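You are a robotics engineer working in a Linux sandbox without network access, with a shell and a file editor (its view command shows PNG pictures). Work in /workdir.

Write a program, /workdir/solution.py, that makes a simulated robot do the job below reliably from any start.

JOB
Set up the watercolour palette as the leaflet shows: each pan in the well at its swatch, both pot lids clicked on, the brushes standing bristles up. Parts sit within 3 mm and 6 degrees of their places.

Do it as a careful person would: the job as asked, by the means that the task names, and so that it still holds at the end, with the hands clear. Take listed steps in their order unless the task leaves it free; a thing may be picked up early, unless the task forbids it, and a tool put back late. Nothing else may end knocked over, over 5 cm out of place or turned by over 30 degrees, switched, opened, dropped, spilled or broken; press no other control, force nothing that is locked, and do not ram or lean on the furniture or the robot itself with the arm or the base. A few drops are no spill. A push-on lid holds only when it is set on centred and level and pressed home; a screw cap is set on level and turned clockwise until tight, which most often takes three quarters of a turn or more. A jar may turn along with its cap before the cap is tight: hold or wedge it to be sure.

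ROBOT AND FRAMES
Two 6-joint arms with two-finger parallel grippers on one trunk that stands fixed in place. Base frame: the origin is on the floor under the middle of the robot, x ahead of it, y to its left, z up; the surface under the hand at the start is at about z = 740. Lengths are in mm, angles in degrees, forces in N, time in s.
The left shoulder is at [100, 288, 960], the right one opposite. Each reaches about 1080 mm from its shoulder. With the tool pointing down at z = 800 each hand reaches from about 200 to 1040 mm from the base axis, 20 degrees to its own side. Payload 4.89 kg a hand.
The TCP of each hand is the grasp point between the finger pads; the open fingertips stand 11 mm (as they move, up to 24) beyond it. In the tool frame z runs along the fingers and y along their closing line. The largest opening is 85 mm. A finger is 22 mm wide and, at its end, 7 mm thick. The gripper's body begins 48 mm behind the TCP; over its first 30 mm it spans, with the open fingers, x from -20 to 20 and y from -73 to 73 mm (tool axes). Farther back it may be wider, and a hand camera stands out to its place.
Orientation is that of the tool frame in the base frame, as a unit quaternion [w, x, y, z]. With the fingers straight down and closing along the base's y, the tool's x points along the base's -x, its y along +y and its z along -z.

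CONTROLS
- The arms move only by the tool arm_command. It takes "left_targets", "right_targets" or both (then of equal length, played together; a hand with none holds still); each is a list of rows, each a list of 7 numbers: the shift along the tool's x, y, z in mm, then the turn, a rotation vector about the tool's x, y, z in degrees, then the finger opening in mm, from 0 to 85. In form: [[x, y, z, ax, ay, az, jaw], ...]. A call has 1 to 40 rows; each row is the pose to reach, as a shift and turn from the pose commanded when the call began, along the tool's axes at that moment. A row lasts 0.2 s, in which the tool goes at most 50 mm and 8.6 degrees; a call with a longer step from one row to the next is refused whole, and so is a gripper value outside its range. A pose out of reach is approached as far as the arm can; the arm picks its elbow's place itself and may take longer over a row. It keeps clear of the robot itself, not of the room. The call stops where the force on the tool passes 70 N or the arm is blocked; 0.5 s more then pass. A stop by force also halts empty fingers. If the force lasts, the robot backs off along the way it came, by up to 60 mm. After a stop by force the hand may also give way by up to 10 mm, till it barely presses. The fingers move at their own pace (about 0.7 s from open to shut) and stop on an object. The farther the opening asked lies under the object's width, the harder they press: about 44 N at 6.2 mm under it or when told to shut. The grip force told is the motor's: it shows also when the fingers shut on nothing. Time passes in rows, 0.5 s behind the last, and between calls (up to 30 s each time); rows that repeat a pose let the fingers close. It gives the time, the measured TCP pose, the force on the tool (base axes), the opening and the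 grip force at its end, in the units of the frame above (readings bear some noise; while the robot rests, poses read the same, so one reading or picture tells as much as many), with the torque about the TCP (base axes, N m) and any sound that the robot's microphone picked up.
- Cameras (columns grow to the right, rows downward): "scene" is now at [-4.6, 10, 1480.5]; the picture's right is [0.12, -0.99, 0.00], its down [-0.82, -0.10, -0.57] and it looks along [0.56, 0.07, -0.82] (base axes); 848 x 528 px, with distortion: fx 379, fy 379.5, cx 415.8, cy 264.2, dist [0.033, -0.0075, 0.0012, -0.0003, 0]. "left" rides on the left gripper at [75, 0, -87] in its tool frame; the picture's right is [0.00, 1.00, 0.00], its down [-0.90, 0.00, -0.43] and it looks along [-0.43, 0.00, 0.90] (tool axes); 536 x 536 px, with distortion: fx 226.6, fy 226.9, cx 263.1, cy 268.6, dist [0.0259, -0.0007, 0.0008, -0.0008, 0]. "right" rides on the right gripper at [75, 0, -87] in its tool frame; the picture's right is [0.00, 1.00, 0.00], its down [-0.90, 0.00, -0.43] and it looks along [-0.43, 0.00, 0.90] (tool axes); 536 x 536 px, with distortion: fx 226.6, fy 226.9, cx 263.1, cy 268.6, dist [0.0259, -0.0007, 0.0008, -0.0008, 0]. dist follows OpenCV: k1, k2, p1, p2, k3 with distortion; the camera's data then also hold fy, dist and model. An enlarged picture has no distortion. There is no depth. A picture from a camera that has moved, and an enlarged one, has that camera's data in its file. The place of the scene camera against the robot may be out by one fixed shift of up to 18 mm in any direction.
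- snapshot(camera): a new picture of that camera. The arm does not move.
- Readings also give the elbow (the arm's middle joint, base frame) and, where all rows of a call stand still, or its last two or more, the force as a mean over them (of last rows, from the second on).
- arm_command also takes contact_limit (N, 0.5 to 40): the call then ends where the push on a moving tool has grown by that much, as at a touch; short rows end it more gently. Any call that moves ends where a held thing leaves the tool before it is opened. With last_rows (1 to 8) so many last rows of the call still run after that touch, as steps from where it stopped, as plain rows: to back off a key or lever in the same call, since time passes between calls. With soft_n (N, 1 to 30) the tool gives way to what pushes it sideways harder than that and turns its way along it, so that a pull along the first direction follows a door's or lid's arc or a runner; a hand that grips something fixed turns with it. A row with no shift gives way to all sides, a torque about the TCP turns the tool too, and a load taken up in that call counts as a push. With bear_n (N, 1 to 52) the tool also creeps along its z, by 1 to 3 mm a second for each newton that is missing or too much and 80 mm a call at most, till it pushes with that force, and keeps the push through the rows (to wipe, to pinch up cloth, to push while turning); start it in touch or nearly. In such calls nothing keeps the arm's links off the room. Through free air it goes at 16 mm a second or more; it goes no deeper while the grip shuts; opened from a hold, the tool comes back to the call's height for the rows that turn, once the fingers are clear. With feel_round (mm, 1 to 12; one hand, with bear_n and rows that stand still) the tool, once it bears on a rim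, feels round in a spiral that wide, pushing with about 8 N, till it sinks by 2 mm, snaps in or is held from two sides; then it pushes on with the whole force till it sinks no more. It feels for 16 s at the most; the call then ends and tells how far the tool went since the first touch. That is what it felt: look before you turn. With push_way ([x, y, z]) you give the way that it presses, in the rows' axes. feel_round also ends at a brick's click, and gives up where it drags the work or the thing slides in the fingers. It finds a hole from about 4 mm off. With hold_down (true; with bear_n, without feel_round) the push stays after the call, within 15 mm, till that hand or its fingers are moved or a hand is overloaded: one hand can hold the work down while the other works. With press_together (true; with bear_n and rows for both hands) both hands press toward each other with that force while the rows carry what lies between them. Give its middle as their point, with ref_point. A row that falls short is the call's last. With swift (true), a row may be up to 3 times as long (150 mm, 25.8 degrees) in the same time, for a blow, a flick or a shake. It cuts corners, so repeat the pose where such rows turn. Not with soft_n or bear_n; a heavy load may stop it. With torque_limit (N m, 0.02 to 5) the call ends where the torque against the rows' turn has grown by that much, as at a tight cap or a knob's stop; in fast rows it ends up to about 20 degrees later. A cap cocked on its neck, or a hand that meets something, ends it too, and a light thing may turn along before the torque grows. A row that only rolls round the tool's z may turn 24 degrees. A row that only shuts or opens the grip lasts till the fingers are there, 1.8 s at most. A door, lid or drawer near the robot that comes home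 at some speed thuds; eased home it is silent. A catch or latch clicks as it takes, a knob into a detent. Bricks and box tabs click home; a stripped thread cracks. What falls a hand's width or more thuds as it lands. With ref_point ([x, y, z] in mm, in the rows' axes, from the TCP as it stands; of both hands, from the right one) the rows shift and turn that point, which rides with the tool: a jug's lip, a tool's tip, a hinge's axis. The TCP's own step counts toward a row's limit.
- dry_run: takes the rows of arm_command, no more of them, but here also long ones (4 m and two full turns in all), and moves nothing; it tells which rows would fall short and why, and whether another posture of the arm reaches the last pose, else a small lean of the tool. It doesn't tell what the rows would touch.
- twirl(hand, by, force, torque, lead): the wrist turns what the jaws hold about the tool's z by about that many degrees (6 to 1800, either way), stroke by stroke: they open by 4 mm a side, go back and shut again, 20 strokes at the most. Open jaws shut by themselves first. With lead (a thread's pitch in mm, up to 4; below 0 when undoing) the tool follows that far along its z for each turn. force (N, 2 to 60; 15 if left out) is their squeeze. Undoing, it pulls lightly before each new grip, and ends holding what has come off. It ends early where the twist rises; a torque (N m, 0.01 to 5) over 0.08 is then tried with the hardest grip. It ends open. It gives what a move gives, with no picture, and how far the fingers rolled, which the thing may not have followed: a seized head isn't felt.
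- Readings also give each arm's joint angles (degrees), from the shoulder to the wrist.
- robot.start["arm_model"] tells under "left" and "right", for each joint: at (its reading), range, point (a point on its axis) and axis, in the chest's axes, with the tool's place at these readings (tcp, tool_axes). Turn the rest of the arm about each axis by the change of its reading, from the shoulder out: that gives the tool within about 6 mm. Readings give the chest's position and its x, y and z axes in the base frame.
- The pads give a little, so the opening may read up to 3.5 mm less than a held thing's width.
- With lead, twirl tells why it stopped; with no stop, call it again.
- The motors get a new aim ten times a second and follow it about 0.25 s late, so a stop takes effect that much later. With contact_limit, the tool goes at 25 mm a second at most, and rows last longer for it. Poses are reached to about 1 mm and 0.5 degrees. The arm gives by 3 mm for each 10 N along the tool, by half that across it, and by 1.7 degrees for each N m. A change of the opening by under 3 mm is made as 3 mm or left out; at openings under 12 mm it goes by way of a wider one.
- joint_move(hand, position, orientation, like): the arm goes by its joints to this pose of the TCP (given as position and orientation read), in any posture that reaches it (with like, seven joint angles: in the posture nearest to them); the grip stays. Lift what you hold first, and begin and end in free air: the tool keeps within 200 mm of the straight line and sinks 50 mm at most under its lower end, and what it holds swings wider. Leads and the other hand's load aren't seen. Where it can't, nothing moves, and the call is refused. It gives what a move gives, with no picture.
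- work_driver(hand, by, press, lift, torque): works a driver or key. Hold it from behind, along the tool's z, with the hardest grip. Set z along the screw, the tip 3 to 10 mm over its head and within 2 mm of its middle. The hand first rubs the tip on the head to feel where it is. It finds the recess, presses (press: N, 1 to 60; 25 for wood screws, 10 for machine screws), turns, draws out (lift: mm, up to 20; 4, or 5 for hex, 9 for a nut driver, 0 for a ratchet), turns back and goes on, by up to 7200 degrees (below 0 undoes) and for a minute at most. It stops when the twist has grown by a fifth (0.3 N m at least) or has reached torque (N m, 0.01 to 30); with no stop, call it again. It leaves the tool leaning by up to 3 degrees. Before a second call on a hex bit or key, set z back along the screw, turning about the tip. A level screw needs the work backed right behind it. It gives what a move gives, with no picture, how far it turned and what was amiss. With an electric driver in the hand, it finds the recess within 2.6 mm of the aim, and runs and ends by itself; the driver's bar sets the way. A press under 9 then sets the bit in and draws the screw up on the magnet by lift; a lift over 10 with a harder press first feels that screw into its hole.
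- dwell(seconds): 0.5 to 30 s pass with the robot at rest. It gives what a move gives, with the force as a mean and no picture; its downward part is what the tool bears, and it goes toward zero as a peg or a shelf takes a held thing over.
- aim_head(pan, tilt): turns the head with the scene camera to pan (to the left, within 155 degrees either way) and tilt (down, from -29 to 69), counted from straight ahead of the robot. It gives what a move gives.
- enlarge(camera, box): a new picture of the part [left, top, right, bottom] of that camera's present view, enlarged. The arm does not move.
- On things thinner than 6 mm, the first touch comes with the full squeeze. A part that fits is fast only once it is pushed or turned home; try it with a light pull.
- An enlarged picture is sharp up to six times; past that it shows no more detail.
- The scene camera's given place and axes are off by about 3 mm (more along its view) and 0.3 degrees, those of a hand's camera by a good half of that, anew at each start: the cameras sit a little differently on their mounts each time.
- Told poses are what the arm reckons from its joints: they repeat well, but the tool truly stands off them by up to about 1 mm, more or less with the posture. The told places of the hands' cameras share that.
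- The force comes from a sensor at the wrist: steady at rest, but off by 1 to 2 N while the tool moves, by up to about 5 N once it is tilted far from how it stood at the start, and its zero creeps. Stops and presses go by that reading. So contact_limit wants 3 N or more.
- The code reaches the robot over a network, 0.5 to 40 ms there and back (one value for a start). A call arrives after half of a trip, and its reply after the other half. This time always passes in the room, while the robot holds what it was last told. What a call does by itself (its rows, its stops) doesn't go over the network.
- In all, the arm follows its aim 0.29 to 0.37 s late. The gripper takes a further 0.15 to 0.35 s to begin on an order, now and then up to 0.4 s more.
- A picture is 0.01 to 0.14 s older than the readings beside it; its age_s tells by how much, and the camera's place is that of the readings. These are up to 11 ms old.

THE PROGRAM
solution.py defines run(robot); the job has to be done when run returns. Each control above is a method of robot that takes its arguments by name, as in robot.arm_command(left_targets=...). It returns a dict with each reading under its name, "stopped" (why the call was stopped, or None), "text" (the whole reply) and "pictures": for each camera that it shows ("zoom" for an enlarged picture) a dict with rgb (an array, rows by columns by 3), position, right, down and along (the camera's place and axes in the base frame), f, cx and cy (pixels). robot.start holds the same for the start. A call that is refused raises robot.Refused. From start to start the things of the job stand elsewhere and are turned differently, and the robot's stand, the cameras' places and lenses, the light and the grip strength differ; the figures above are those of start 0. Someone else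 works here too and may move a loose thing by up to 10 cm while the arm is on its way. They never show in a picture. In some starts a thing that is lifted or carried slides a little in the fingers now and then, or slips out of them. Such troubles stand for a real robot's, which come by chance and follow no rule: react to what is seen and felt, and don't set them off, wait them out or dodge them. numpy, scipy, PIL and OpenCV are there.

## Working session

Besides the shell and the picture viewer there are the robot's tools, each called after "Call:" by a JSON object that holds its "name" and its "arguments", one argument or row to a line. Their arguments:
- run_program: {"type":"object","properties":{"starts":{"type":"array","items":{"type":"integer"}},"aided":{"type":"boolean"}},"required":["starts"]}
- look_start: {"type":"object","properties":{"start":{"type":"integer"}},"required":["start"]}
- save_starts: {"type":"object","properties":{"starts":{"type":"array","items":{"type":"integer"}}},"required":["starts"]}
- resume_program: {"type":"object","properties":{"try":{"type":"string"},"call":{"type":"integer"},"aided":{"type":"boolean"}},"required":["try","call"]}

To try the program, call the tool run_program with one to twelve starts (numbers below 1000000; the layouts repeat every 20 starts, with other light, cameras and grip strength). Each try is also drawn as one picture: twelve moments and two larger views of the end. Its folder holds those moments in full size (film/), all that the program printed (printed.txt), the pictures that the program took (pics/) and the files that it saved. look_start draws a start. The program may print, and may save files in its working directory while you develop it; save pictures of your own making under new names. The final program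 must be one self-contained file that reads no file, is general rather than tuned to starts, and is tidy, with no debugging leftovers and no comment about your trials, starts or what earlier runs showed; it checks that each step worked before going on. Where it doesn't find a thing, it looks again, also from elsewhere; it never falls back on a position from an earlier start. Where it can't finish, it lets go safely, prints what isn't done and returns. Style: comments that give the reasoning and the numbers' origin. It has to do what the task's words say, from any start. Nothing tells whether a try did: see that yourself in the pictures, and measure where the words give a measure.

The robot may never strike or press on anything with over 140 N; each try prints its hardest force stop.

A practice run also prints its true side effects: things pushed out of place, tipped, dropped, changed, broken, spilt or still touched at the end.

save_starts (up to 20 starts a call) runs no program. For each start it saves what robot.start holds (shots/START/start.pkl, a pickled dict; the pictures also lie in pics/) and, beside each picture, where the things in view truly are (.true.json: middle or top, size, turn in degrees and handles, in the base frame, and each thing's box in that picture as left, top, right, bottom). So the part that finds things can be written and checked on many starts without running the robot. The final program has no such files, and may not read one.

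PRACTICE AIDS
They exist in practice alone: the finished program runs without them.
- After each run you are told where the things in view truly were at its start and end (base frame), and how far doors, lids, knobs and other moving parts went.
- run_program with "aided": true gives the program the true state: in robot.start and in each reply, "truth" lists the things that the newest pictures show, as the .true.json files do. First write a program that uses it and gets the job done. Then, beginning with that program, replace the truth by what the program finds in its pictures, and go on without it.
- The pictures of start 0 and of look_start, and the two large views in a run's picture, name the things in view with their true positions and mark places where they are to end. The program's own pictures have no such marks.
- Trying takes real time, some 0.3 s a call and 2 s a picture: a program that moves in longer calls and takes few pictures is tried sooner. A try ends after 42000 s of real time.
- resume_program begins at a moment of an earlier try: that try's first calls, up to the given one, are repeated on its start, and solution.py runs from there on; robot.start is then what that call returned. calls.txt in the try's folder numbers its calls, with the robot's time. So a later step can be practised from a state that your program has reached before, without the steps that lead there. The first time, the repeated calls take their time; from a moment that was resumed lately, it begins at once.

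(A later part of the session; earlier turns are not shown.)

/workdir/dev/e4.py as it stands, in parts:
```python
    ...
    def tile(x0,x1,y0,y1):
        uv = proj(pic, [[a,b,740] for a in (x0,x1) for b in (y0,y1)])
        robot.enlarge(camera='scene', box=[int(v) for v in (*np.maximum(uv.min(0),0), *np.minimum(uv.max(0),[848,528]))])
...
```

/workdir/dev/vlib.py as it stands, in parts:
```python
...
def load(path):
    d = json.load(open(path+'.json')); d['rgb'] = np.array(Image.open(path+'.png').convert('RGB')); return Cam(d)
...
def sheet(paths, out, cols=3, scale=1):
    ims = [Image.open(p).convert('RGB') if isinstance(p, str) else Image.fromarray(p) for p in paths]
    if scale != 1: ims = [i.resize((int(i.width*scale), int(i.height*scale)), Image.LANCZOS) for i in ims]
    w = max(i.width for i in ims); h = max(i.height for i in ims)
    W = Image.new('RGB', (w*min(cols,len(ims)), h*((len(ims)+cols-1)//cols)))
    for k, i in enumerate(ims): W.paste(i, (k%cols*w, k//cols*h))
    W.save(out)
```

Call:
{"name": "run_program", "arguments": {
  "starts": [21,23,26,28,31,33,36,39],
  "aided": true
}}

```text
start 21: the program ran to its end; ended at 21 s after 19 calls; force stops 0; side effects: none; picture: runs/007_start21/film.png
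truly, at the start (base frame, mm): wooden palette middle [761.0, 131.0, 751.0], turned -89.0 degrees; deep white pan middle [568.0, 380.0, 746.0], turned -98.0 degrees; deep silver pan middle [558.0, 166.0, 746.0], turned 34.0 degrees; deep gold pan middle [594.0, 314.0, 746.0], turned -121.0 degrees; deep copper pan middle [813.0, 345.0, 746.0], turned -87.0 degrees; deep bronze pan middle [623.0, 161.0, 746.0], turned 13.0 degrees; deep red pan middle [634.0, 417.0, 746.0], turned -102.0 degrees; deep pink pan middle [588.0, 233.0, 746.0], turned -83.0 degrees; deep purple pan middle [719.0, 327.0, 746.0], turned 9.0 degrees; deep blue pan middle [632.0, 41.0, 746.0], turned -7.0 degrees; deep teal pan middle [660.0, 325.0, 746.0], turned -88.0 degrees; deep green pan middle [634.0, 470.0, 746.0], turned -89.0 degrees; deep black pan middle [822.0, 397.0, 746.0], turned -6.0 degrees; steel water pot middle [789.0, -94.0, 757.0], turned -156.0 degrees; steel water pot middle [674.0, -80.0, 757.0], turned 93.0 degrees; mixing dish middle [614.0, -27.0, 748.0], turned 9.0 degrees
truly, at the end (base frame, mm): wooden palette middle [761.0, 131.0, 751.0], turned -89.0 degrees; deep white pan middle [568.0, 380.0, 746.0], turned -98.0 degrees; deep silver pan middle [558.0, 166.0, 746.0], turned 34.0 degrees; deep gold pan middle [594.0, 314.0, 746.0], turned -121.0 degrees; deep copper pan middle [813.0, 345.0, 746.0], turned -87.0 degrees; deep bronze pan middle [623.0, 161.0, 746.0], turned 13.0 degrees; deep red pan middle [634.0, 417.0, 746.0], turned -102.0 degrees; deep pink pan middle [588.0, 233.0, 746.0], turned -83.0 degrees; deep purple pan middle [719.0, 327.0, 746.0], turned 9.0 degrees; deep blue pan middle [632.0, 41.0, 746.0], turned -7.0 degrees; deep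 teal pan middle [660.0, 325.0, 746.0], turned -88.0 degrees; deep green pan middle [634.0, 470.0, 746.0], turned -89.0 degrees; deep black pan middle [822.0, 397.0, 746.0], turned -6.0 degrees; steel water pot middle [789.0, -94.0, 757.0], turned -156.0 degrees; steel water pot middle [674.0, -80.0, 757.0], turned 93.0 degrees; mixing dish middle [614.0, -27.0, 748.0], turned 9.0 degrees

start 23: the program ran to its end; ended at 21 s after 19 calls; force stops 0; side effects: none; picture: runs/007_start23/film.png
truly, at the start (base frame, mm): wooden palette middle [690.0, 123.0, 751.0], turned -90.0 degrees; deep white pan middle [657.0, 393.0, 746.0], turned -57.0 degrees; deep silver pan middle [497.0, 217.0, 746.0], turned 81.0 degrees; deep gold pan middle [457.0, 290.0, 746.0], turned 157.0 degrees; deep copper pan middle [795.0, 308.0, 746.0], turned -85.0 degrees; deep bronze pan middle [471.0, -41.0, 746.0], turned 74.0 degrees; deep red pan middle [784.0, 471.0, 746.0], turned 69.0 degrees; deep pink pan middle [545.0, 159.0, 746.0], turned -179.0 degrees; deep purple pan middle [716.0, 358.0, 746.0], turned -81.0 degrees; deep blue pan middle [536.0, 76.0, 746.0], turned 62.0 degrees; deep teal pan middle [554.0, 335.0, 746.0], turned 15.0 degrees; deep green pan middle [631.0, 519.0, 746.0], turned -121.0 degrees; deep black pan middle [773.0, 394.0, 746.0], turned 64.0 degrees; steel water pot middle [838.0, -106.0, 757.0], turned -120.0 degrees; steel water pot middle [542.0, 6.0, 757.0], turned -45.0 degrees; mixing dish middle [576.0, -203.0, 748.0], turned 86.0 degrees
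truly, at the end (base frame, mm): wooden palette middle [690.0, 123.0, 751.0], turned -90.0 degrees; deep white pan middle [657.0, 393.0, 746.0], turned -57.0 degrees; deep silver pan middle [497.0, 217.0, 746.0], turned 81.0 degrees; deep gold pan middle [457.0, 290.0, 746.0], turned 157.0 degrees; deep copper pan middle [795.0, 308.0, 746.0], turned -85.0 degrees; deep bronze pan middle [471.0, -41.0, 746.0], turned 74.0 degrees; deep red pan middle [784.0, 471.0, 746.0], turned 69.0 degrees; deep pink pan middle [545.0, 159.0, 746.0], turned -179.0 degrees; deep purple pan middle [716.0, 358.0, 746.0], turned -81.0 degrees; deep blue pan middle [536.0, 76.0, 746.0], turned 62.0 degrees; deep teal pan middle [554.0, 335.0, 746.0], turned 15.0 degrees; deep green pan middle [631.0, 519.0, 746.0], turned -121.0 degrees; deep black pan middle [773.0, 394.0, 746.0], turned 64.0 degrees; steel water pot middle [838.0, -106.0, 757.0], turned -120.0 degrees; steel water pot middle [542.0, 6.0, 757.0], turned -45.0 degrees; mixing dish middle [576.0, -203.0, 748.0], turned 86.0 degrees

start 26: the program ran to its end; ended at 21 s after 19 calls; force stops 0; side effects: none; picture: runs/007_start26/film.png
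truly, at the start (base frame, mm): wooden palette middle [708.0, 99.0, 751.0], turned -89.0 degrees; deep white pan middle [671.0, 393.0, 746.0], turned -115.0 degrees; deep silver pan middle [521.0, 205.0, 746.0], turned -161.0 degrees; deep gold pan middle [538.0, 375.0, 746.0], turned -108.0 degrees; deep copper pan middle [836.0, 243.0, 746.0], turned -94.0 degrees; deep bronze pan middle [518.0, -20.0, 746.0], turned 42.0 degrees; deep red pan middle [750.0, 513.0, 746.0], turned -64.0 degrees; deep pink pan middle [543.0, 264.0, 746.0], turned 160.0 degrees; deep purple pan middle [776.0, 297.0, 746.0], turned -55.0 degrees; deep blue pan middle [518.0, 122.0, 746.0], turned -21.0 degrees; deep teal pan middle [648.0, 298.0, 746.0], turned 118.0 degrees; deep green pan middle [629.0, 484.0, 746.0], turned -131.0 degrees; deep black pan middle [854.0, 441.0, 746.0], turned -42.0 degrees; steel water pot middle [849.0, -63.0, 757.0], turned -69.0 degrees; steel water pot middle [772.0, -93.0, 757.0], turned -97.0 degrees; mixing dish middle [816.0, -230.0, 748.0], turned 76.0 degrees
truly, at the end (base frame, mm): wooden palette middle [708.0, 99.0, 751.0], turned -89.0 degrees; deep white pan middle [671.0, 393.0, 746.0], turned -115.0 degrees; deep silver pan middle [521.0, 205.0, 746.0], turned -161.0 degrees; deep gold pan middle [538.0, 375.0, 746.0], turned -108.0 degrees; deep copper pan middle [836.0, 243.0, 746.0], turned -94.0 degrees; deep bronze pan middle [518.0, -20.0, 746.0], turned 42.0 degrees; deep red pan middle [750.0, 513.0, 746.0], turned -64.0 degrees; deep pink pan middle [543.0, 264.0, 746.0], turned 160.0 degrees; deep purple pan middle [776.0, 297.0, 746.0], turned -55.0 degrees; deep blue pan middle [518.0, 122.0, 746.0], turned -21.0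 degrees; deep teal pan middle [648.0, 298.0, 746.0], turned 118.0 degrees; deep green pan middle [629.0, 484.0, 746.0], turned -131.0 degrees; deep black pan middle [854.0, 441.0, 746.0], turned -42.0 degrees; steel water pot middle [849.0, -63.0, 757.0], turned -69.0 degrees; steel water pot middle [772.0, -93.0, 757.0], turned -97.0 degrees; mixing dish middle [816.0, -230.0, 748.0], turned 76.0 degrees

start 28: the program ran to its end; ended at 20 s after 19 calls; force stops 0; side effects: none; picture: runs/007_start28/film.png
truly, at the start (base frame, mm): wooden palette middle [641.0, 118.0, 751.0], turned -89.0 degrees; deep white pan middle [663.0, 403.0, 746.0], turned 18.0 degrees; deep silver pan middle [381.0, 281.0, 746.0], turned 65.0 degrees; deep gold pan middle [491.0, 410.0, 746.0], turned -104.0 degrees; deep copper pan middle [719.0, 314.0, 746.0], turned -65.0 degrees; deep bronze pan middle [496.0, 29.0, 746.0], turned 98.0 degrees; deep red pan middle [552.0, 485.0, 746.0], turned 56.0 degrees; deep pink pan middle [439.0, 156.0, 746.0], turned -96.0 degrees; deep purple pan middle [615.0, 319.0, 746.0], turned -118.0 degrees; deep blue pan middle [499.0, 113.0, 746.0], turned -33.0 degrees; deep teal pan middle [464.0, 313.0, 746.0], turned 26.0 degrees; deep green pan middle [434.0, 490.0, 746.0], turned -12.0 degrees; deep black pan middle [773.0, 436.0, 746.0], turned 8.0 degrees; steel water pot middle [708.0, -91.0, 757.0], turned -38.0 degrees; steel water pot middle [620.0, -93.0, 757.0], turned 133.0 degrees; mixing dish middle [412.0, -212.0, 748.0], turned -63.0 degrees
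truly, at the end (base frame, mm): wooden palette middle [641.0, 118.0, 751.0], turned -89.0 degrees; deep white pan middle [663.0, 403.0, 746.0], turned 18.0 degrees; deep silver pan middle [381.0, 281.0, 746.0], turned 65.0 degrees; deep gold pan middle [491.0, 410.0, 746.0], turned -104.0 degrees; deep copper pan middle [719.0, 314.0, 746.0], turned -65.0 degrees; deep bronze pan middle [496.0, 29.0, 746.0], turned 98.0 degrees; deep red pan middle [552.0, 485.0, 746.0], turned 56.0 degrees; deep pink pan middle [439.0, 156.0, 746.0], turned -96.0 degrees; deep purple pan middle [615.0, 319.0, 746.0], turned -118.0 degrees; deep blue pan middle [499.0, 113.0, 746.0], turned -33.0 degrees; deep teal pan middle [464.0, 313.0, 746.0], turned 26.0 degrees; deep green pan middle [434.0, 490.0, 746.0], turned -12.0 degrees; deep black pan middle [773.0, 436.0, 746.0], turned 8.0 degrees; steel water pot middle [708.0, -91.0, 757.0], turned -38.0 degrees; steel water pot middle [620.0, -93.0, 757.0], turned 133.0 degrees; mixing dish middle [412.0, -212.0, 748.0], turned -63.0 degrees

start 31: the program ran to its end; ended at 23 s after 19 calls; force stops 0; side effects: none; picture: runs/007_start31/film.png
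truly, at the start (base frame, mm): wooden palette middle [759.0, 177.0, 751.0], turned 95.0 degrees; deep white pan middle [670.0, 454.0, 746.0], turned 145.0 degrees; deep silver pan middle [555.0, 161.0, 746.0], turned -68.0 degrees; deep gold pan middle [525.0, 418.0, 746.0], turned 126.0 degrees; deep copper pan middle [780.0, 376.0, 746.0], turned 4.0 degrees; deep bronze pan middle [625.0, 225.0, 746.0], turned -77.0 degrees; deep red pan middle [757.0, 485.0, 746.0], turned -92.0 degrees; deep pink pan middle [524.0, 252.0, 746.0], turned 116.0 degrees; deep purple pan middle [834.0, 381.0, 746.0], turned -73.0 degrees; deep blue pan middle [598.0, 89.0, 746.0], turned -108.0 degrees; deep teal pan middle [595.0, 356.0, 746.0], turned -71.0 degrees; deep green pan middle [594.0, 476.0, 746.0], turned 57.0 degrees; deep black pan middle [735.0, 429.0, 746.0], turned 4.0 degrees; steel water pot middle [908.0, -94.0, 757.0], turned 167.0 degrees; steel water pot middle [722.0, -80.0, 757.0], turned -122.0 degrees; mixing dish middle [792.0, -24.0, 748.0], turned 178.0 degrees
truly, at the end (base frame, mm): wooden palette middle [759.0, 177.0, 751.0], turned 95.0 degrees; deep white pan middle [670.0, 454.0, 746.0], turned 145.0 degrees; deep silver pan middle [555.0, 161.0, 746.0], turned -68.0 degrees; deep gold pan middle [525.0, 418.0, 746.0], turned 126.0 degrees; deep copper pan middle [780.0, 376.0, 746.0], turned 4.0 degrees; deep bronze pan middle [625.0, 225.0, 746.0], turned -77.0 degrees; deep red pan middle [757.0, 485.0, 746.0], turned -92.0 degrees; deep pink pan middle [524.0, 252.0, 746.0], turned 116.0 degrees; deep purple pan middle [834.0, 381.0, 746.0], turned -73.0 degrees; deep blue pan middle [598.0, 89.0, 746.0], turned -108.0 degrees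; deep teal pan middle [595.0, 356.0, 746.0], turned -71.0 degrees; deep green pan middle [594.0, 476.0, 746.0], turned 57.0 degrees; deep black pan middle [735.0, 429.0, 746.0], turned 4.0 degrees; steel water pot middle [908.0, -94.0, 757.0], turned 167.0 degrees; steel water pot middle [722.0, -80.0, 757.0], turned -122.0 degrees; mixing dish middle [792.0, -24.0, 748.0], turned 178.0 degrees

start 33: the program ran to its end; ended at 21 s after 19 calls; force stops 0; side effects: none; picture: runs/007_start33/film.png
truly, at the start (base frame, mm): wooden palette middle [740.0, 173.0, 751.0], turned -90.0 degrees; deep white pan middle [659.0, 494.0, 746.0], turned -57.0 degrees; deep silver pan middle [588.0, 243.0, 746.0], turned -135.0 degrees; deep gold pan middle [578.0, 393.0, 746.0], turned 42.0 degrees; deep copper pan middle [813.0, 391.0, 746.0], turned -87.0 degrees; deep bronze pan middle [600.0, 15.0, 746.0], turned -77.0 degrees; deep red pan middle [798.0, 489.0, 746.0], turned -149.0 degrees; deep pink pan middle [550.0, 307.0, 746.0], turned -28.0 degrees; deep purple pan middle [717.0, 388.0, 746.0], turned -19.0 degrees; deep blue pan middle [575.0, 178.0, 746.0], turned 110.0 degrees; deep teal pan middle [655.0, 383.0, 746.0], turned -118.0 degrees; deep green pan middle [557.0, 483.0, 746.0], turned 56.0 degrees; deep black pan middle [888.0, 494.0, 746.0], turned 68.0 degrees; steel water pot middle [842.0, -59.0, 757.0], turned 10.0 degrees; steel water pot middle [736.0, -16.0, 757.0], turned 3.0 degrees; mixing dish middle [508.0, -54.0, 748.0], turned 178.0 degrees
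truly, at the end (base frame, mm): wooden palette middle [740.0, 173.0, 751.0], turned -90.0 degrees; deep white pan middle [659.0, 494.0, 746.0], turned -57.0 degrees; deep silver pan middle [588.0, 243.0, 746.0], turned -135.0 degrees; deep gold pan middle [578.0, 393.0, 746.0], turned 42.0 degrees; deep copper pan middle [813.0, 391.0, 746.0], turned -87.0 degrees; deep bronze pan middle [600.0, 15.0, 746.0], turned -77.0 degrees; deep red pan middle [798.0, 489.0, 746.0], turned -149.0 degrees; deep pink pan middle [550.0, 307.0, 746.0], turned -28.0 degrees; deep purple pan middle [717.0, 388.0, 746.0], turned -19.0 degrees; deep blue pan middle [575.0, 178.0, 746.0], turned 110.0 degrees; deep teal pan middle [655.0, 383.0, 746.0], turned -118.0 degrees; deep green pan middle [557.0, 483.0, 746.0], turned 56.0 degrees; deep black pan middle [888.0, 494.0, 746.0], turned 68.0 degrees; steel water pot middle [842.0, -59.0, 757.0], turned 10.0 degrees; steel water pot middle [736.0, -16.0, 757.0], turned 3.0 degrees; mixing dish middle [508.0, -54.0, 748.0], turned 178.0 degrees

start 36: the program ran to its end; ended at 19 s after 19 calls; force stops 0; side effects: none; picture: runs/007_start36/film.png
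truly, at the start (base frame, mm): wooden palette middle [536.0, 123.0, 751.0], turned -96.0 degrees; deep white pan middle [501.0, 350.0, 746.0], turned 77.0 degrees; deep silver pan middle [402.0, 146.0, 746.0], turned -86.0 degrees; deep gold pan middle [336.0, 403.0, 746.0], turned 21.0 degrees; deep copper pan middle [568.0, 315.0, 746.0], turned 86.0 degrees; deep bronze pan middle [399.0, -16.0, 746.0], turned -91.0 degrees; deep red pan middle [429.0, 417.0, 746.0], turned -52.0 degrees; deep pink pan middle [344.0, 189.0, 746.0], turned 125.0 degrees; deep purple pan middle [566.0, 369.0, 746.0], turned -172.0 degrees; deep blue pan middle [312.0, 66.0, 746.0], turned -111.0 degrees; deep teal pan middle [396.0, 299.0, 746.0], turned 90.0 degrees; deep green pan middle [412.0, 539.0, 746.0], turned -159.0 degrees; deep black pan middle [660.0, 443.0, 746.0], turned -174.0 degrees; steel water pot middle [610.0, -83.0, 757.0], turned -76.0 degrees; steel water pot middle [528.0, -86.0, 757.0], turned -112.0 degrees; mixing dish middle [295.0, 290.0, 748.0], turned -55.0 degrees
truly, at the end (base frame, mm): wooden palette middle [536.0, 123.0, 751.0], turned -96.0 degrees; deep white pan middle [501.0, 350.0, 746.0], turned 77.0 degrees; deep silver pan middle [402.0, 146.0, 746.0], turned -86.0 degrees; deep gold pan middle [336.0, 403.0, 746.0], turned 21.0 degrees; deep copper pan middle [568.0, 315.0, 746.0], turned 86.0 degrees; deep bronze pan middle [399.0, -16.0, 746.0], turned -91.0 degrees; deep red pan middle [429.0, 417.0, 746.0], turned -52.0 degrees; deep pink pan middle [344.0, 189.0, 746.0], turned 125.0 degrees; deep purple pan middle [566.0, 369.0, 746.0], turned -172.0 degrees; deep blue pan middle [312.0, 66.0, 746.0], turned -111.0 degrees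; deep teal pan middle [396.0, 299.0, 746.0], turned 90.0 degrees; deep green pan middle [412.0, 539.0, 746.0], turned -159.0 degrees; deep black pan middle [660.0, 443.0, 746.0], turned -174.0 degrees; steel water pot middle [610.0, -83.0, 757.0], turned -76.0 degrees; steel water pot middle [528.0, -86.0, 757.0], turned -112.0 degrees; mixing dish middle [295.0, 290.0, 748.0], turned -55.0 degrees

start 39: the program ran to its end; ended at 20 s after 19 calls; force stops 0; side effects: none; picture: runs/007_start39/film.png
truly, at the start (base frame, mm): wooden palette middle [658.0, 158.0, 751.0], turned -86.0 degrees; deep white pan middle [557.0, 462.0, 746.0], turned -70.0 degrees; deep silver pan middle [426.0, 152.0, 746.0], turned 19.0 degrees; deep gold pan middle [508.0, 267.0, 746.0], turned 18.0 degrees; deep copper pan middle [706.0, 390.0, 746.0], turned 165.0 degrees; deep bronze pan middle [517.0, 98.0, 746.0], turned 109.0 degrees; deep red pan middle [563.0, 561.0, 746.0], turned -51.0 degrees; deep pink pan middle [451.0, 281.0, 746.0], turned -83.0 degrees; deep purple pan middle [633.0, 423.0, 746.0], turned -111.0 degrees; deep blue pan middle [485.0, 192.0, 746.0], turned 155.0 degrees; deep teal pan middle [479.0, 337.0, 746.0], turned -83.0 degrees; deep green pan middle [432.0, 504.0, 746.0], turned 115.0 degrees; deep black pan middle [687.0, 488.0, 746.0], turned 11.0 degrees; steel water pot middle [676.0, -46.0, 757.0], turned -79.0 degrees; steel water pot middle [616.0, -34.0, 757.0], turned -94.0 degrees; mixing dish middle [567.0, -181.0, 748.0], turned -86.0 degrees
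truly, at the end (base frame, mm): wooden palette middle [658.0, 158.0, 751.0], turned -86.0 degrees; deep white pan middle [557.0, 462.0, 746.0], turned -70.0 degrees; deep silver pan middle [426.0, 152.0, 746.0], turned 19.0 degrees; deep gold pan middle [508.0, 267.0, 746.0], turned 18.0 degrees; deep copper pan middle [706.0, 390.0, 746.0], turned 165.0 degrees; deep bronze pan middle [517.0, 98.0, 746.0], turned 109.0 degrees; deep red pan middle [563.0, 561.0, 746.0], turned -51.0 degrees; deep pink pan middle [451.0, 281.0, 746.0], turned -83.0 degrees; deep purple pan middle [633.0, 423.0, 746.0], turned -111.0 degrees; deep blue pan middle [485.0, 192.0, 746.0], turned 155.0 degrees; deep teal pan middle [479.0, 337.0, 746.0], turned -83.0 degrees; deep green pan middle [432.0, 504.0, 746.0], turned 115.0 degrees; deep black pan middle [687.0, 488.0, 746.0], turned 11.0 degrees; steel water pot middle [676.0, -46.0, 757.0], turned -79.0 degrees; steel water pot middle [616.0, -34.0, 757.0], turned -94.0 degrees; mixing dish middle [567.0, -181.0, 748.0], turned -86.0 degrees
```

```bash
cd /workdir; ls runs/007_start21/pics/*.png | xargs -n1 basename | tr '\n' ' '; python3 -c "
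import sys,glob; sys.path.insert(0,'dev')
from vlib import *
f=[]
for s in (21,26,31,33,36,39): f.append(f'runs/007_start{s}/pics/004_zoom.png')
sheet(f,'v/a.png',3,0.78)
"
```

```text
000_left.png 000_right.png 000_scene.png 003_scene.png 004_zoom.png 005_zoom.png 006_zoom.png 007_zoom.png 008_zoom.png 010_left.png 013_zoom.png 015_zoom.png 018_zoom.png 022_right.png 
```

View /workdir/v/a.png

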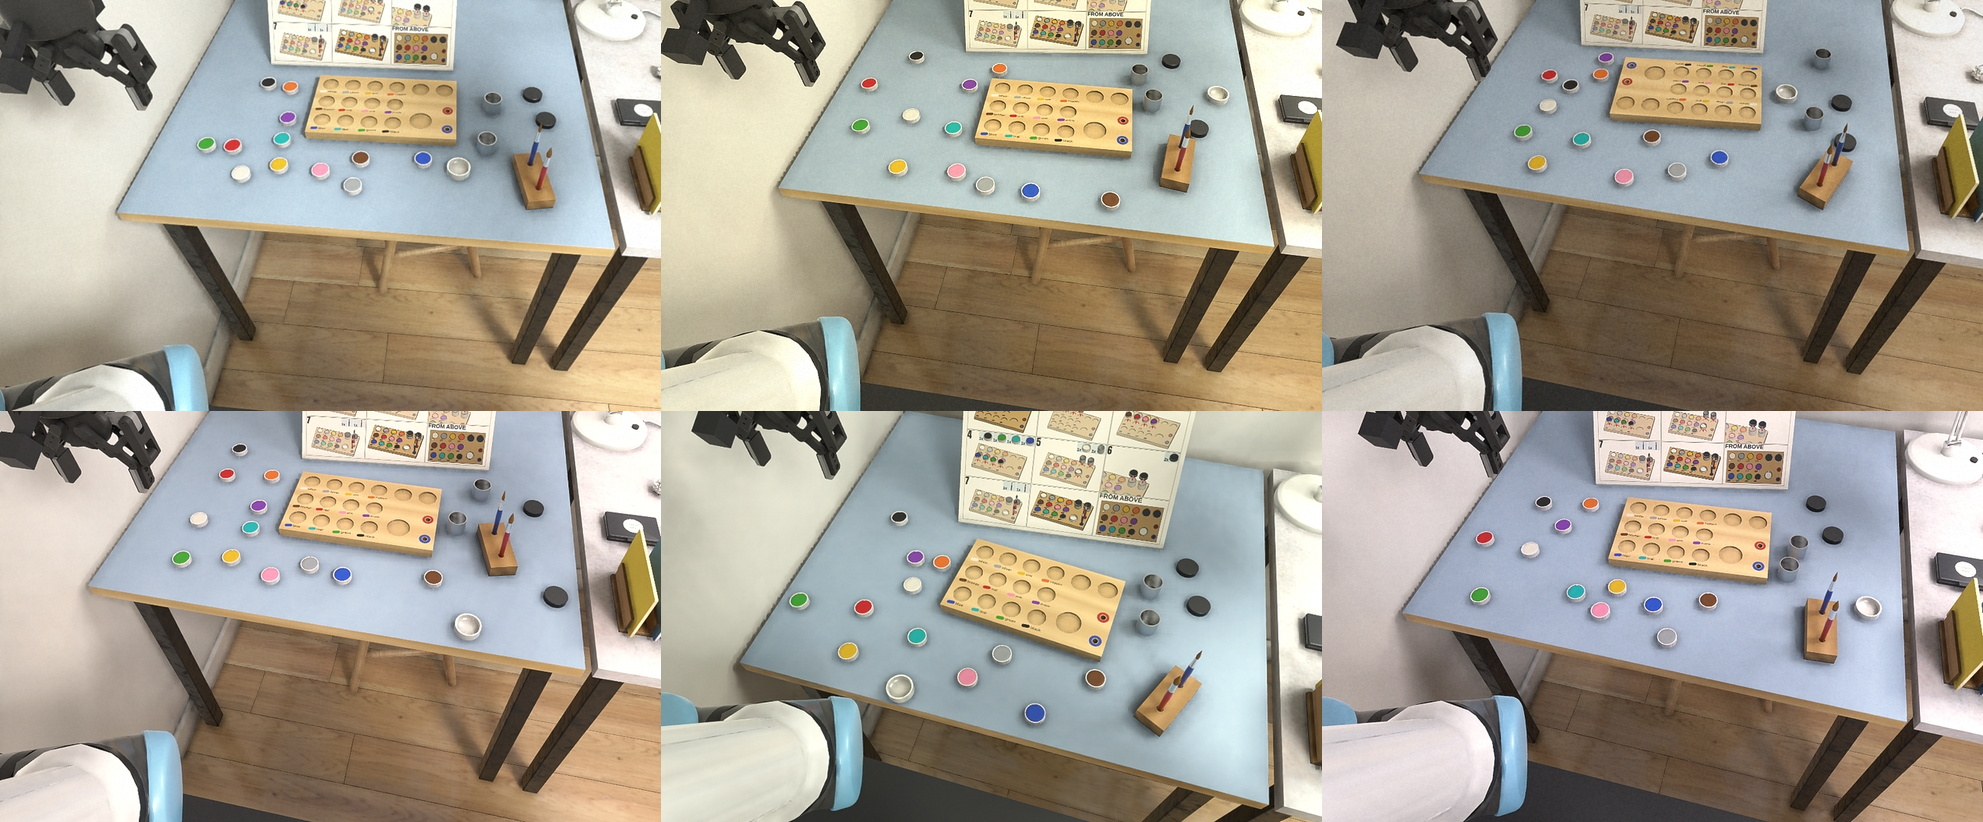

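```bash
cd /workdir; mkdir -p src; cat > src/a_head.py <<'EOF'
"""Set up the watercolour palette as its leaflet shows.

The scene camera finds the things; the hand cameras measure them.  A part is
placed by measuring it in the fingers and the palette in the same camera, so
that the camera's own errors cancel, and is then lowered until it is felt.
Lengths are in mm, angles in degrees and forces in N, in the base frame.
"""
from dataclasses import dataclass, field, replace

import cv2
import numpy as np
from scipy.ndimage import gaussian_filter1d, maximum_filter
from scipy.optimize import least_squares, linear_sum_assignment
from scipy.spatial.transform import Rotation

TABLE = 740.0
UP = np.array([0.0, 0.0, 1.0])


# ---------------------------------------------------------------- the parts
# All sizes were measured in enlarged pictures, scaled by the palette's length.

@dataclass(frozen=True)
class Kind:
    """A round part; its frame lies in the middle of its foot, z up."""
    radius: float
    height: float
    inner: float        # radius of the second edge on its top
    chamfer: float      # how far the outer edge lies under the top
    grip: float         # height of the fingertips over its foot when held


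PAN = Kind(16.5, 12.0, 15.0, 0.0, 5.0)
DISH = Kind(22.0, 16.0, 19.5, 0.0, 6.5)
POT = Kind(18.0, 34.0, 16.5, 0.0, 14.0)
LID = Kind(20.0, 12.0, 19.0, 1.0, 1.5)
BRUSH = Kind(4.9, 135.0, 4.2, 0.0, 67.0)

# The palette's frame lies in the middle of its top, x along its length.
PALETTE = np.array([300.0, 172.0, 22.0])
PAN_WELLS = np.array([(-122.0 + 48 * i, 58.0 - 54 * j) for j in range(3) for i in range(4)])
SWATCHES = PAN_WELLS + (-12.0, -24.0)
POT_WELLS = np.array([(73.0, 54.0), (124.0, 54.0)])
DISH_WELL = np.array([78.0, -40.0])
HOLES = {'red': np.array([132.0, -8.0]), 'blue': np.array([132.0, -60.0])}
PLAY = 0.5          # a well's radius exceeds its part's by this
BLOCK = np.array([112.0, 50.0, 28.0])
BLOCK_HOLE = 28.0   # the brushes stand this far from the block's middle
LEAFLET = np.array([420.0, 150.0, 260.0])   # width, set-back and height of its top edge
EOF
cat > src/b_view.py <<'EOF'


# ----------------------------------------------------------------- geometry

def unit(v):
    v = np.asarray(v, float)
    return v / np.maximum(np.linalg.norm(v, axis=-1, keepdims=True), 1e-9)


def turned(vector):
    """The rotation matrix of a rotation vector in degrees."""
    return Rotation.from_rotvec(vector, degrees=True).as_matrix()


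def lifted(xy, z=0.0):
    xy = np.asarray(xy, float)[..., :2]
    return np.concatenate([xy, np.broadcast_to(z, xy.shape[:-1])[..., None]], -1)


def apart(a, b):
    """Distance seen from above."""
    return np.linalg.norm(np.asarray(a)[..., :2] - np.asarray(b)[..., :2], axis=-1)


def box_corners(low, high):
    return np.array([(x, y, z) for x in (low[0], high[0]) for y in (low[1], high[1])
                     for z in (low[2], high[2])], float)


def box_distance(points, low, high):
    """Distance to an upright box; below zero inside it."""
    over = np.maximum(low - points, points - high)
    return np.linalg.norm(np.maximum(over, 0), axis=-1) + np.minimum(over.max(-1), 0)


@dataclass
class Frame:
    """A place and three axes (columns)."""
    at: np.ndarray
    axes: np.ndarray = field(default_factory=lambda: np.eye(3))

    @staticmethod
    def level(at, yaw):
        return Frame(np.array(at, float), turned([0, 0, yaw]))

    def out(self, points):
        return np.asarray(points, float) @ self.axes.T + self.at

    def into(self, points):
        return (np.asarray(points, float) - self.at) @ self.axes

    def carry(self, inner):
        return Frame(self.out(inner.at), self.axes @ inner.axes)

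    def relative(self, other):
        return Frame(self.into(other.at), self.axes.T @ other.axes)

    def nudged(self, step):
        """Shifted by step[:3] and turned about its own place by step[3:]."""
        return Frame(self.at + step[:3], turned(step[3:]) @ self.axes)

    @property
    def yaw(self):
        return np.degrees(np.arctan2(self.axes[1, 0], self.axes[0, 0]))

    @property
    def tilt(self):
        return np.degrees(np.arccos(np.clip(self.axes[2, 2], -1, 1)))


def fingertip(gap):
    """How far the fingertips stand beyond the TCP (felt on a table top)."""
    return float(np.interp(gap, [0, 12, 33, 40, 48, 60, 85],
                           [23.8, 24.1, 23.0, 22.3, 21.2, 18.3, 10.7]))


def hand_boxes(gap):
    """The gripper as boxes (low, high) in the tool frame."""
    tip, half = fingertip(gap), gap / 2
    side = [((-11, half, tip - 38), (11, half + 7.5, tip)),             # pad
            ((-8, half + 7, tip - 45), (8, half + 14, tip - 7)),        # its backing
            ((-14, half + 2, tip - 62), (14, half + 24, tip - 38)),     # links
            ((-20, 0, -95), (20, 60 + 0.16 * gap, tip - 62))]           # knuckles
    boxes = [(np.array(low, float), np.array(high, float)) for low, high in side]
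    boxes += [(np.array([low[0], -high[1], low[2]]), np.array([high[0], -low[1], high[2]]))
              for low, high in boxes]
    return boxes


# ----------------------------------------------------------------- pictures

class View:
    """A picture with its camera.  `mount` corrects the camera's told place."""

    def __init__(self, picture, mount, tool=None, gap=None):
        u, _, vt = np.linalg.svd(np.array([picture[k] for k in ('right', 'down', 'along')]).T)
        self.told = Frame(np.array(picture['position'], float), u @ vt)
        self.frame = self.told.carry(mount)
        self.focal = np.array([picture['f'], picture.get('fy', picture['f'])])
        self.middle = np.array([picture['cx'], picture['cy']])
        self.dist = picture.get('dist', [0.0] * 5)
        self.rgb = np.asarray(picture['rgb'], np.float32)
        self.size = np.array(self.rgb.shape[1::-1])
        self.tool, self.gap = tool, gap

    def project(self, points):
        local = self.frame.into(points)
        depth = np.maximum(local[..., 2], 1e-3)
        x, y = np.clip(local[..., 0] / depth, -3, 3), np.clip(local[..., 1] / depth, -3, 3)
        k1, k2, p1, p2, k3 = self.dist
        r2 = np.minimum(x * x + y * y, 4.0)     # the lens model folds back beyond the picture
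        swell = 1 + r2 * (k1 + r2 * (k2 + r2 * k3))
        bent = np.stack([x * swell + 2 * p1 * x * y + p2 * (r2 + 2 * x * x),
                         y * swell + 2 * p2 * x * y + p1 * (r2 + 2 * y * y)], -1)
        return bent * self.focal + self.middle

    def scale(self, point):
        """Pixels to the millimetre at that point."""
        return self.focal[0] / max(self.frame.into(point)[2], 1.0)

    def pixels(self, uv, image=None):
        uv = np.asarray(uv, np.float32)
        grid = uv if uv.ndim == 3 else uv.reshape(-1, 1, 2)
        image = self.rgb if image is None else image
        values = cv2.remap(image, grid[..., 0].copy(), grid[..., 1].copy(), cv2.INTER_LINEAR,
                           borderMode=cv2.BORDER_REPLICATE)
        return values.reshape(uv.shape[:-1] + image.shape[2:])

    def colours(self, points):
        return self.pixels(self.project(points))

    def crosses(self, points, frame, low, high):
        """Whether the line of sight to each point meets that box of that frame."""
        eye = frame.into(self.frame.at)
        ray = frame.into(points) - eye
        ray = np.where(np.abs(ray) < 1e-6, 1e-6, ray)
        a, b = (low - eye) / ray, (high - eye) / ray
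        enter, leave = np.minimum(a, b).max(-1), np.maximum(a, b).min(-1)
        return (enter < leave) & (enter < 1) & (leave > 0)

    def shows(self, points):
        """Whether each point lies in the picture, and not behind the own gripper."""
        uv = self.project(points)
        seen = ((uv > 2) & (uv < self.size - 3)).all(-1)
        if self.tool is not None:
            for low, high in hand_boxes(self.gap):
                seen &= ~self.crosses(points, self.tool, low - 0.7, high + 0.7)
        return seen


class Grid:
    """A patch of the table; rows run along x, columns along y."""

    def __init__(self, low, high, step):
        self.low, self.step = np.array(low[:2], float), step
        axes = [np.arange(low[i], high[i], step) for i in (0, 1)]
        self.xy = np.stack(np.meshgrid(*axes, indexing='ij'), -1)

    def points(self, z):
        return lifted(self.xy, z)

    def place(self, cell):
        return self.low + np.asarray(cell, float) * self.step


def tone(rgb):
    """Log brightness, red over blue, and green over both: light only adds to these."""
    r, g, b = np.moveaxis(np.log(np.asarray(rgb, np.float32) + 12.0), -1, 0)
    return np.stack([(r + g + b) / 3, r - b, g - (r + b) / 2], -1)


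# ------------------------------------------------- fitting outlines to edges
# An outline is a pair of arrays: points on a thing's edges, and the edges' ways.

def joined(*outlines):
    return tuple(np.concatenate(arrays) for arrays in zip(*outlines))


def circle(centre, radius, z, count=48):
    angle = np.linspace(0, 2 * np.pi, count, endpoint=False)
    way = np.stack([np.cos(angle), np.sin(angle)], -1)
    return lifted(centre + radius * way, z), lifted(way[:, ::-1] * (-1, 1))


def line(start, end, count):
    start, end = np.array(start, float), np.array(end, float)
    share = (np.arange(count)[:, None] + 0.5) / count
    return start + share * (end - start), np.tile(unit(end - start), (count, 1))


def facing(radius, z, eye, count=48, side=1):
    """The arc of a circle about the z axis that faces the eye (side -1: the far arc)."""
    points, ways = circle((0, 0), radius, z, count)
    keep = side * (points[:, :2] @ eye[:2] - radius ** 2) > 0.15 * radius * np.hypot(*eye[:2])
    return points[keep], ways[keep]


def flanks(eye, foot, top, count):
    """Both silhouette lines of a cone about the z axis; foot and top are (radius, z)."""
    distance = np.hypot(*eye[:2])
    if distance < 1.5 * max(foot[0], top[0]):
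        return np.zeros((0, 3)), np.zeros((0, 3))
    lines = []
    for side in (1, -1):
        angle = np.arctan2(eye[1], eye[0]) + side * np.arccos(foot[0] / distance)
        way = np.array([np.cos(angle), np.sin(angle)])
        lines.append(line(lifted(foot[0] * way, foot[1]), lifted(top[0] * way, top[1]), count))
    return joined(*lines)


def round_outline(kind, sunk=False):
    """The edges of a round part as a function of the eye's place; a well hides its foot."""
    def outline(eye):
        edge = kind.height - kind.chamfer
        if kind.chamfer:    # a chamfer hides its own lower edge on the far side
            parts = [circle((0, 0), kind.inner, kind.height, 64), facing(kind.radius, edge, eye, 64)]
        else:
            parts = [circle((0, 0), kind.radius, edge, 64), circle((0, 0), kind.inner, edge, 64)]
        if not sunk:
            parts += [facing(kind.radius, 0, eye, 64),
                      flanks(eye, (kind.radius, 1), (kind.radius, edge - 1), 5)]
        return joined(*parts)
    return outline


def top_outline(size, spacing):
    corners = np.array([(-1, -1, 0), (1, -1, 0), (1, 1, 0), (-1, 1, 0)]) * size / 2
    return joined(*[line(a, b, int(np.linalg.norm(b - a) / spacing))
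                    for a, b in zip(corners, np.roll(corners, -1, 0))])


def swatch_outline(centre):
    """A swatch is a stroke 15 by 7 mm with round ends, slanted by 7 degrees."""
    points, ways = circle((0, 0), 3.5, 0, 14)
    points[:, 0] += 4 * np.sign(points[:, 0])
    points, ways = joined((points, ways), line((-4, 3.5, 0), (4, 3.5, 0), 4),
                          line((-4, -3.5, 0), (4, -3.5, 0), 4))
    frame = Frame.level(lifted(centre), 7)
    return frame.out(points), ways @ frame.axes.T


def palette_outline(standing=()):
    """The palette's edges, less those behind the (place, radius, height) that stand on it."""
    wells = [(w, PAN) for w in PAN_WELLS] + [(w, POT) for w in POT_WELLS] + [(DISH_WELL, DISH)]
    points, ways = joined(top_outline(PALETTE, 3.0),
                          *[circle(w, kind.radius + PLAY, 0, 32) for w, kind in wells],
                          *[circle(hole, 11.0, 0, 32) for hole in HOLES.values()],
                          *[swatch_outline(s) for s in SWATCHES])

    def outline(eye):
        keep = np.ones(len(points), bool)
        for place, radius, height in standing:
            for z in np.arange(0, min(height, 0.9 * eye[2]) + 1, 3.0):
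                keep &= apart(points + (eye - points) * z / eye[2], place) > radius + 2
        return points[keep], ways[keep]
    return outline


class Edges:
    """Colour steps across an outline, as the picture shows them about a guessed pose."""

    def __init__(self, view, outline, pose, reach):
        local, ways = outline(pose.into(view.frame.at))
        seen = view.shows(pose.out(local))
        points, ways = pose.out(local[seen]), ways[seen] @ pose.axes.T
        self.count = len(points)
        if self.count < 12:
            return
        uv = view.project(points)
        along = unit(view.project(points + 0.05 * ways) - uv)
        across = along[:, ::-1] * (1, -1)
        steps = np.arange(-np.ceil(reach) - 1.5, np.ceil(reach) + 1.6, 0.5)
        rays = uv[:, None] + steps[:, None] * across[:, None]
        profile = sum(view.pixels(rays + k * along[:, None]) for k in (-1, 0, 1)) / 3
        self.strength = np.linalg.norm(profile[:, 3:] - profile[:, :-3], axis=-1)
        self.offsets = (steps[3:] + steps[:-3]) / 2
        # Pixels that each point moves across its edge, per mm and per degree of the pose.
        self.slopes = np.stack(
            [((view.project(pose.nudged(step).out(local[seen])) - uv) * across).sum(-1) / 0.01
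             for step in 0.01 * np.eye(6)], -1)

    def best_of(self, steps, blur):
        """The pose step that lays the outline on most edges, strong or faint."""
        votes = self.strength / (self.strength + 25.0)
        votes = gaussian_filter1d(votes, 2 * blur, axis=1, mode='nearest')
        index = np.rint((steps @ self.slopes.T - self.offsets[0]) * 2).astype(int)
        index = np.clip(index, 0, len(self.offsets) - 1)
        return steps[votes[np.arange(self.count), index].sum(1).argmax()]

    def nearest(self, reach):
        """Offset and weight of the clearest edge near each point."""
        left, mid, right = self.strength[:, :-2], self.strength[:, 1:-1], self.strength[:, 2:]
        offsets = self.offsets[1:-1]
        peak = (mid >= left) & (mid > right) & (np.abs(offsets) <= reach)
        merit = np.where(peak, np.sqrt(mid) * np.exp(-(offsets / reach) ** 2), 0)
        pick = np.arange(self.count), merit.argmax(1)
        a, b, c = left[pick], mid[pick], right[pick]
        fine = np.clip(0.25 * (a - c) / np.minimum(a - 2 * b + c, -1e-6), -0.25, 0.25)
        # Grain alone makes steps of up to about 7 grey levels.
        return offsets[pick[1]] + fine, (merit[pick] > 0) * np.clip((b - 7) / 14, 0, 1)


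@dataclass
class Fit:
    pose: Frame
    support: float      # share of the visible outline that lies on an edge
    count: int          # visible outline points


def fit_outline(view, outline, guess, search, sigma, yaw_search=0.0):
    """Lay an outline on the picture's edges, within `search` mm of a guessed pose.

    sigma holds how far each of the pose's six numbers may be expected to be off.
    """
    scale = view.scale(guess.at)
    pose, sigma = guess, np.array(sigma, float)
    while search * scale > 2:       # ever finer grids of level shifts (and turns)
        pitch = max(search / 12, 1.0 / scale)
        shifts = np.arange(-np.ceil(search / pitch), np.ceil(search / pitch) + 1) * pitch
        yaws = np.linspace(-yaw_search, yaw_search, 9) if yaw_search else [0.0]
        steps = np.array([(x, y, 0, 0, 0, a) for x in shifts for y in shifts for a in yaws])
        edges = Edges(view, outline, pose, 1.5 * (search + 2.5 * yaw_search) * scale + 3)
        if edges.count < 12:
            return Fit(guess, 0.0, edges.count)
        pose = pose.nudged(edges.best_of(steps, max(0.8, 0.6 * pitch * scale)))
        if pitch * scale < 1.6:
            break
        search, yaw_search = 2 * pitch, yaw_search / 3
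    for reach in (3.5, 3.0, 2.5, 2.0, 1.5, 1.5):
        edges = Edges(view, outline, pose, reach)
        if edges.count < 12:
            return Fit(guess, 0.0, edges.count)
        offset, weight = edges.nearest(reach)
        so_far = np.r_[pose.at - guess.at,
                       Rotation.from_matrix(pose.axes @ guess.axes.T).as_rotvec(degrees=True)]
        step = np.zeros(6)
        for _ in range(4):      # least squares in which far edges lose their weight
            miss = offset - edges.slopes @ step
            trust = weight / (1 + (miss / (0.3 * reach)) ** 2) ** 2
            normal = edges.slopes.T @ (trust[:, None] * edges.slopes) + np.diag(sigma ** -2)
            step = np.linalg.solve(normal, edges.slopes.T @ (trust * offset) - so_far / sigma ** 2)
        pose = pose.nudged(step)
    on_edge = np.abs(offset - edges.slopes @ step) < max(0.7, 0.2 * scale)
    return Fit(pose, float(np.mean(on_edge * np.minimum(2 * weight, 1))), edges.count)
EOF
cat > dev/t.py <<'EOF'
import sys,glob,json,pickle,time
import numpy as np, cv2
from PIL import Image
np.set_printoptions(precision=2,suppress=True,linewidth=170)
sys.path.insert(0,'/workdir/dev')
from vlib import sheet
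_src=''.join(open(f).read() for f in sorted(glob.glob('/workdir/src/*.py')))
open('/tmp/_sol.py','w').write(_src)
exec(compile(_src,'/tmp/_sol.py','exec'))
def pic(path):
    path=path.replace('.png','')
    d=json.load(open(path+'.json')); d['rgb']=np.array(Image.open(path+'.png').convert('RGB')); return d
NOM=Frame(np.array([75.,0,-87.]),np.array([[0,1,0],[-0.9026,0,-0.4305],[-0.4305,0,0.9026]]).T)
def V(path,gap=None,mount=None):
    v=View(pic(path),mount or Frame(np.zeros(3)))
    if gap is not None:
        v.tool=v.frame.carry(NOM.relative(Frame(np.zeros(3)))); v.gap=gap
    return v
def draw(v,outline,pose,im=None,col=(0,255,0),k=1):
    im=cv2.resize(v.rgb.astype(np.uint8),None,fx=k,fy=k,interpolation=cv2.INTER_CUBIC) if im is None else im
    P=pose.out(outline(pose.into(v.frame.at))[0]); s=v.shows(P)
    for uv in v.project(P[s]): cv2.circle(im,tuple(np.rint(((uv+.5)*k-.5)*8).astype(int)),6,col,-1,cv2.LINE_AA,3)
    return im
def truth(s):
    th={}
    for c in ['scene','left','right']:
        for t in json.load(open(f'/workdir/shots/{s%20}/pics/000_{c}.true.json'))['things']: th[(t['name'],tuple(t['centre']))]=t
    return list(th.values())
def eul(f): return Rotation.from_matrix(f.axes).as_euler('xyz',degrees=True)
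EOF
cat > dev/t1.py <<'EOF'
exec(open('dev/t.py').read())
R='runs/006_start0/pics/'
ims=[]
for n,gap in (('039_left',32.6),('043_zoom',32.6),('015_right',85)):
    v=V(R+n,gap,Frame(np.zeros(3))); im=v.rgb.astype(np.uint8).copy()
    for lo,hi in hand_boxes(gap):
        uv=v.project(v.tool.out(box_corners(lo,hi)))
        cv2.polylines(im,[cv2.convexHull(uv.astype(np.int32))],True,(255,0,0))
    ims.append(im)
for n,gap,k,g in (('032_zoom',56,DISH,[371,235,740]),('034_zoom',45,PAN,[379,334,740]),('038_zoom',32.6,PAN,[379,334,740]),('054_zoom',32.6,PAN,[455,118,740]),('021_zoom',85,LID,[545,-195,740]),('025_zoom',85,POT,[667,-95,740]),('027_zoom',85,POT,[667,-95,740]),('025_zoom',85,LID,[673,-163,740]),('042_zoom',32.6,PAN,[544,243,768])):
    v=V(R+n,gap); t0=time.time()
    f=fit_outline(v,round_outline(k),Frame(np.array(g,float)),14 if k is LID else 6,[9,9,3,2,2,.01])
    print(n,f.pose.at,eul(f.pose),round(f.support,2),f.count,round(time.time()-t0,2))
    ims.append(draw(v,round_outline(k),f.pose))
sheet(ims,'v/a.png',4,0.9)
EOF
python3 dev/t1.py
```

```text
032_zoom [369.28 235.08 738.86] [-0.14  0.1  -0.  ] 0.94 161 0.04
034_zoom [377.04 333.82 739.33] [ 0.08 -0.75 -0.  ] 0.71 163 0.04
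038_zoom [377.09 333.96 739.66] [-0.19 -0.53  0.  ] 0.69 143 0.04
054_zoom [452.94 118.72 739.66] [ 0.2  -0.71 -0.  ] 0.63 141 0.04
021_zoom [ 536.53 -192.54  740.21] [0.14 0.09 0.  ] 0.06 120 0.04
025_zoom [667.74 -93.47 741.05] [ 0.   -0.08  0.  ] 0.85 164 0.03
027_zoom [668.15 -89.96 740.46] [ 0.48 -0.08 -0.  ] 0.75 165 0.03
025_zoom [ 657.22 -158.62  739.97] [ 0.04 -0.01 -0.  ] 0.06 118 0.03
042_zoom [542.35 242.87 768.3 ] [-0.12  0.05 -0.  ] 0.51 141 0.04
```

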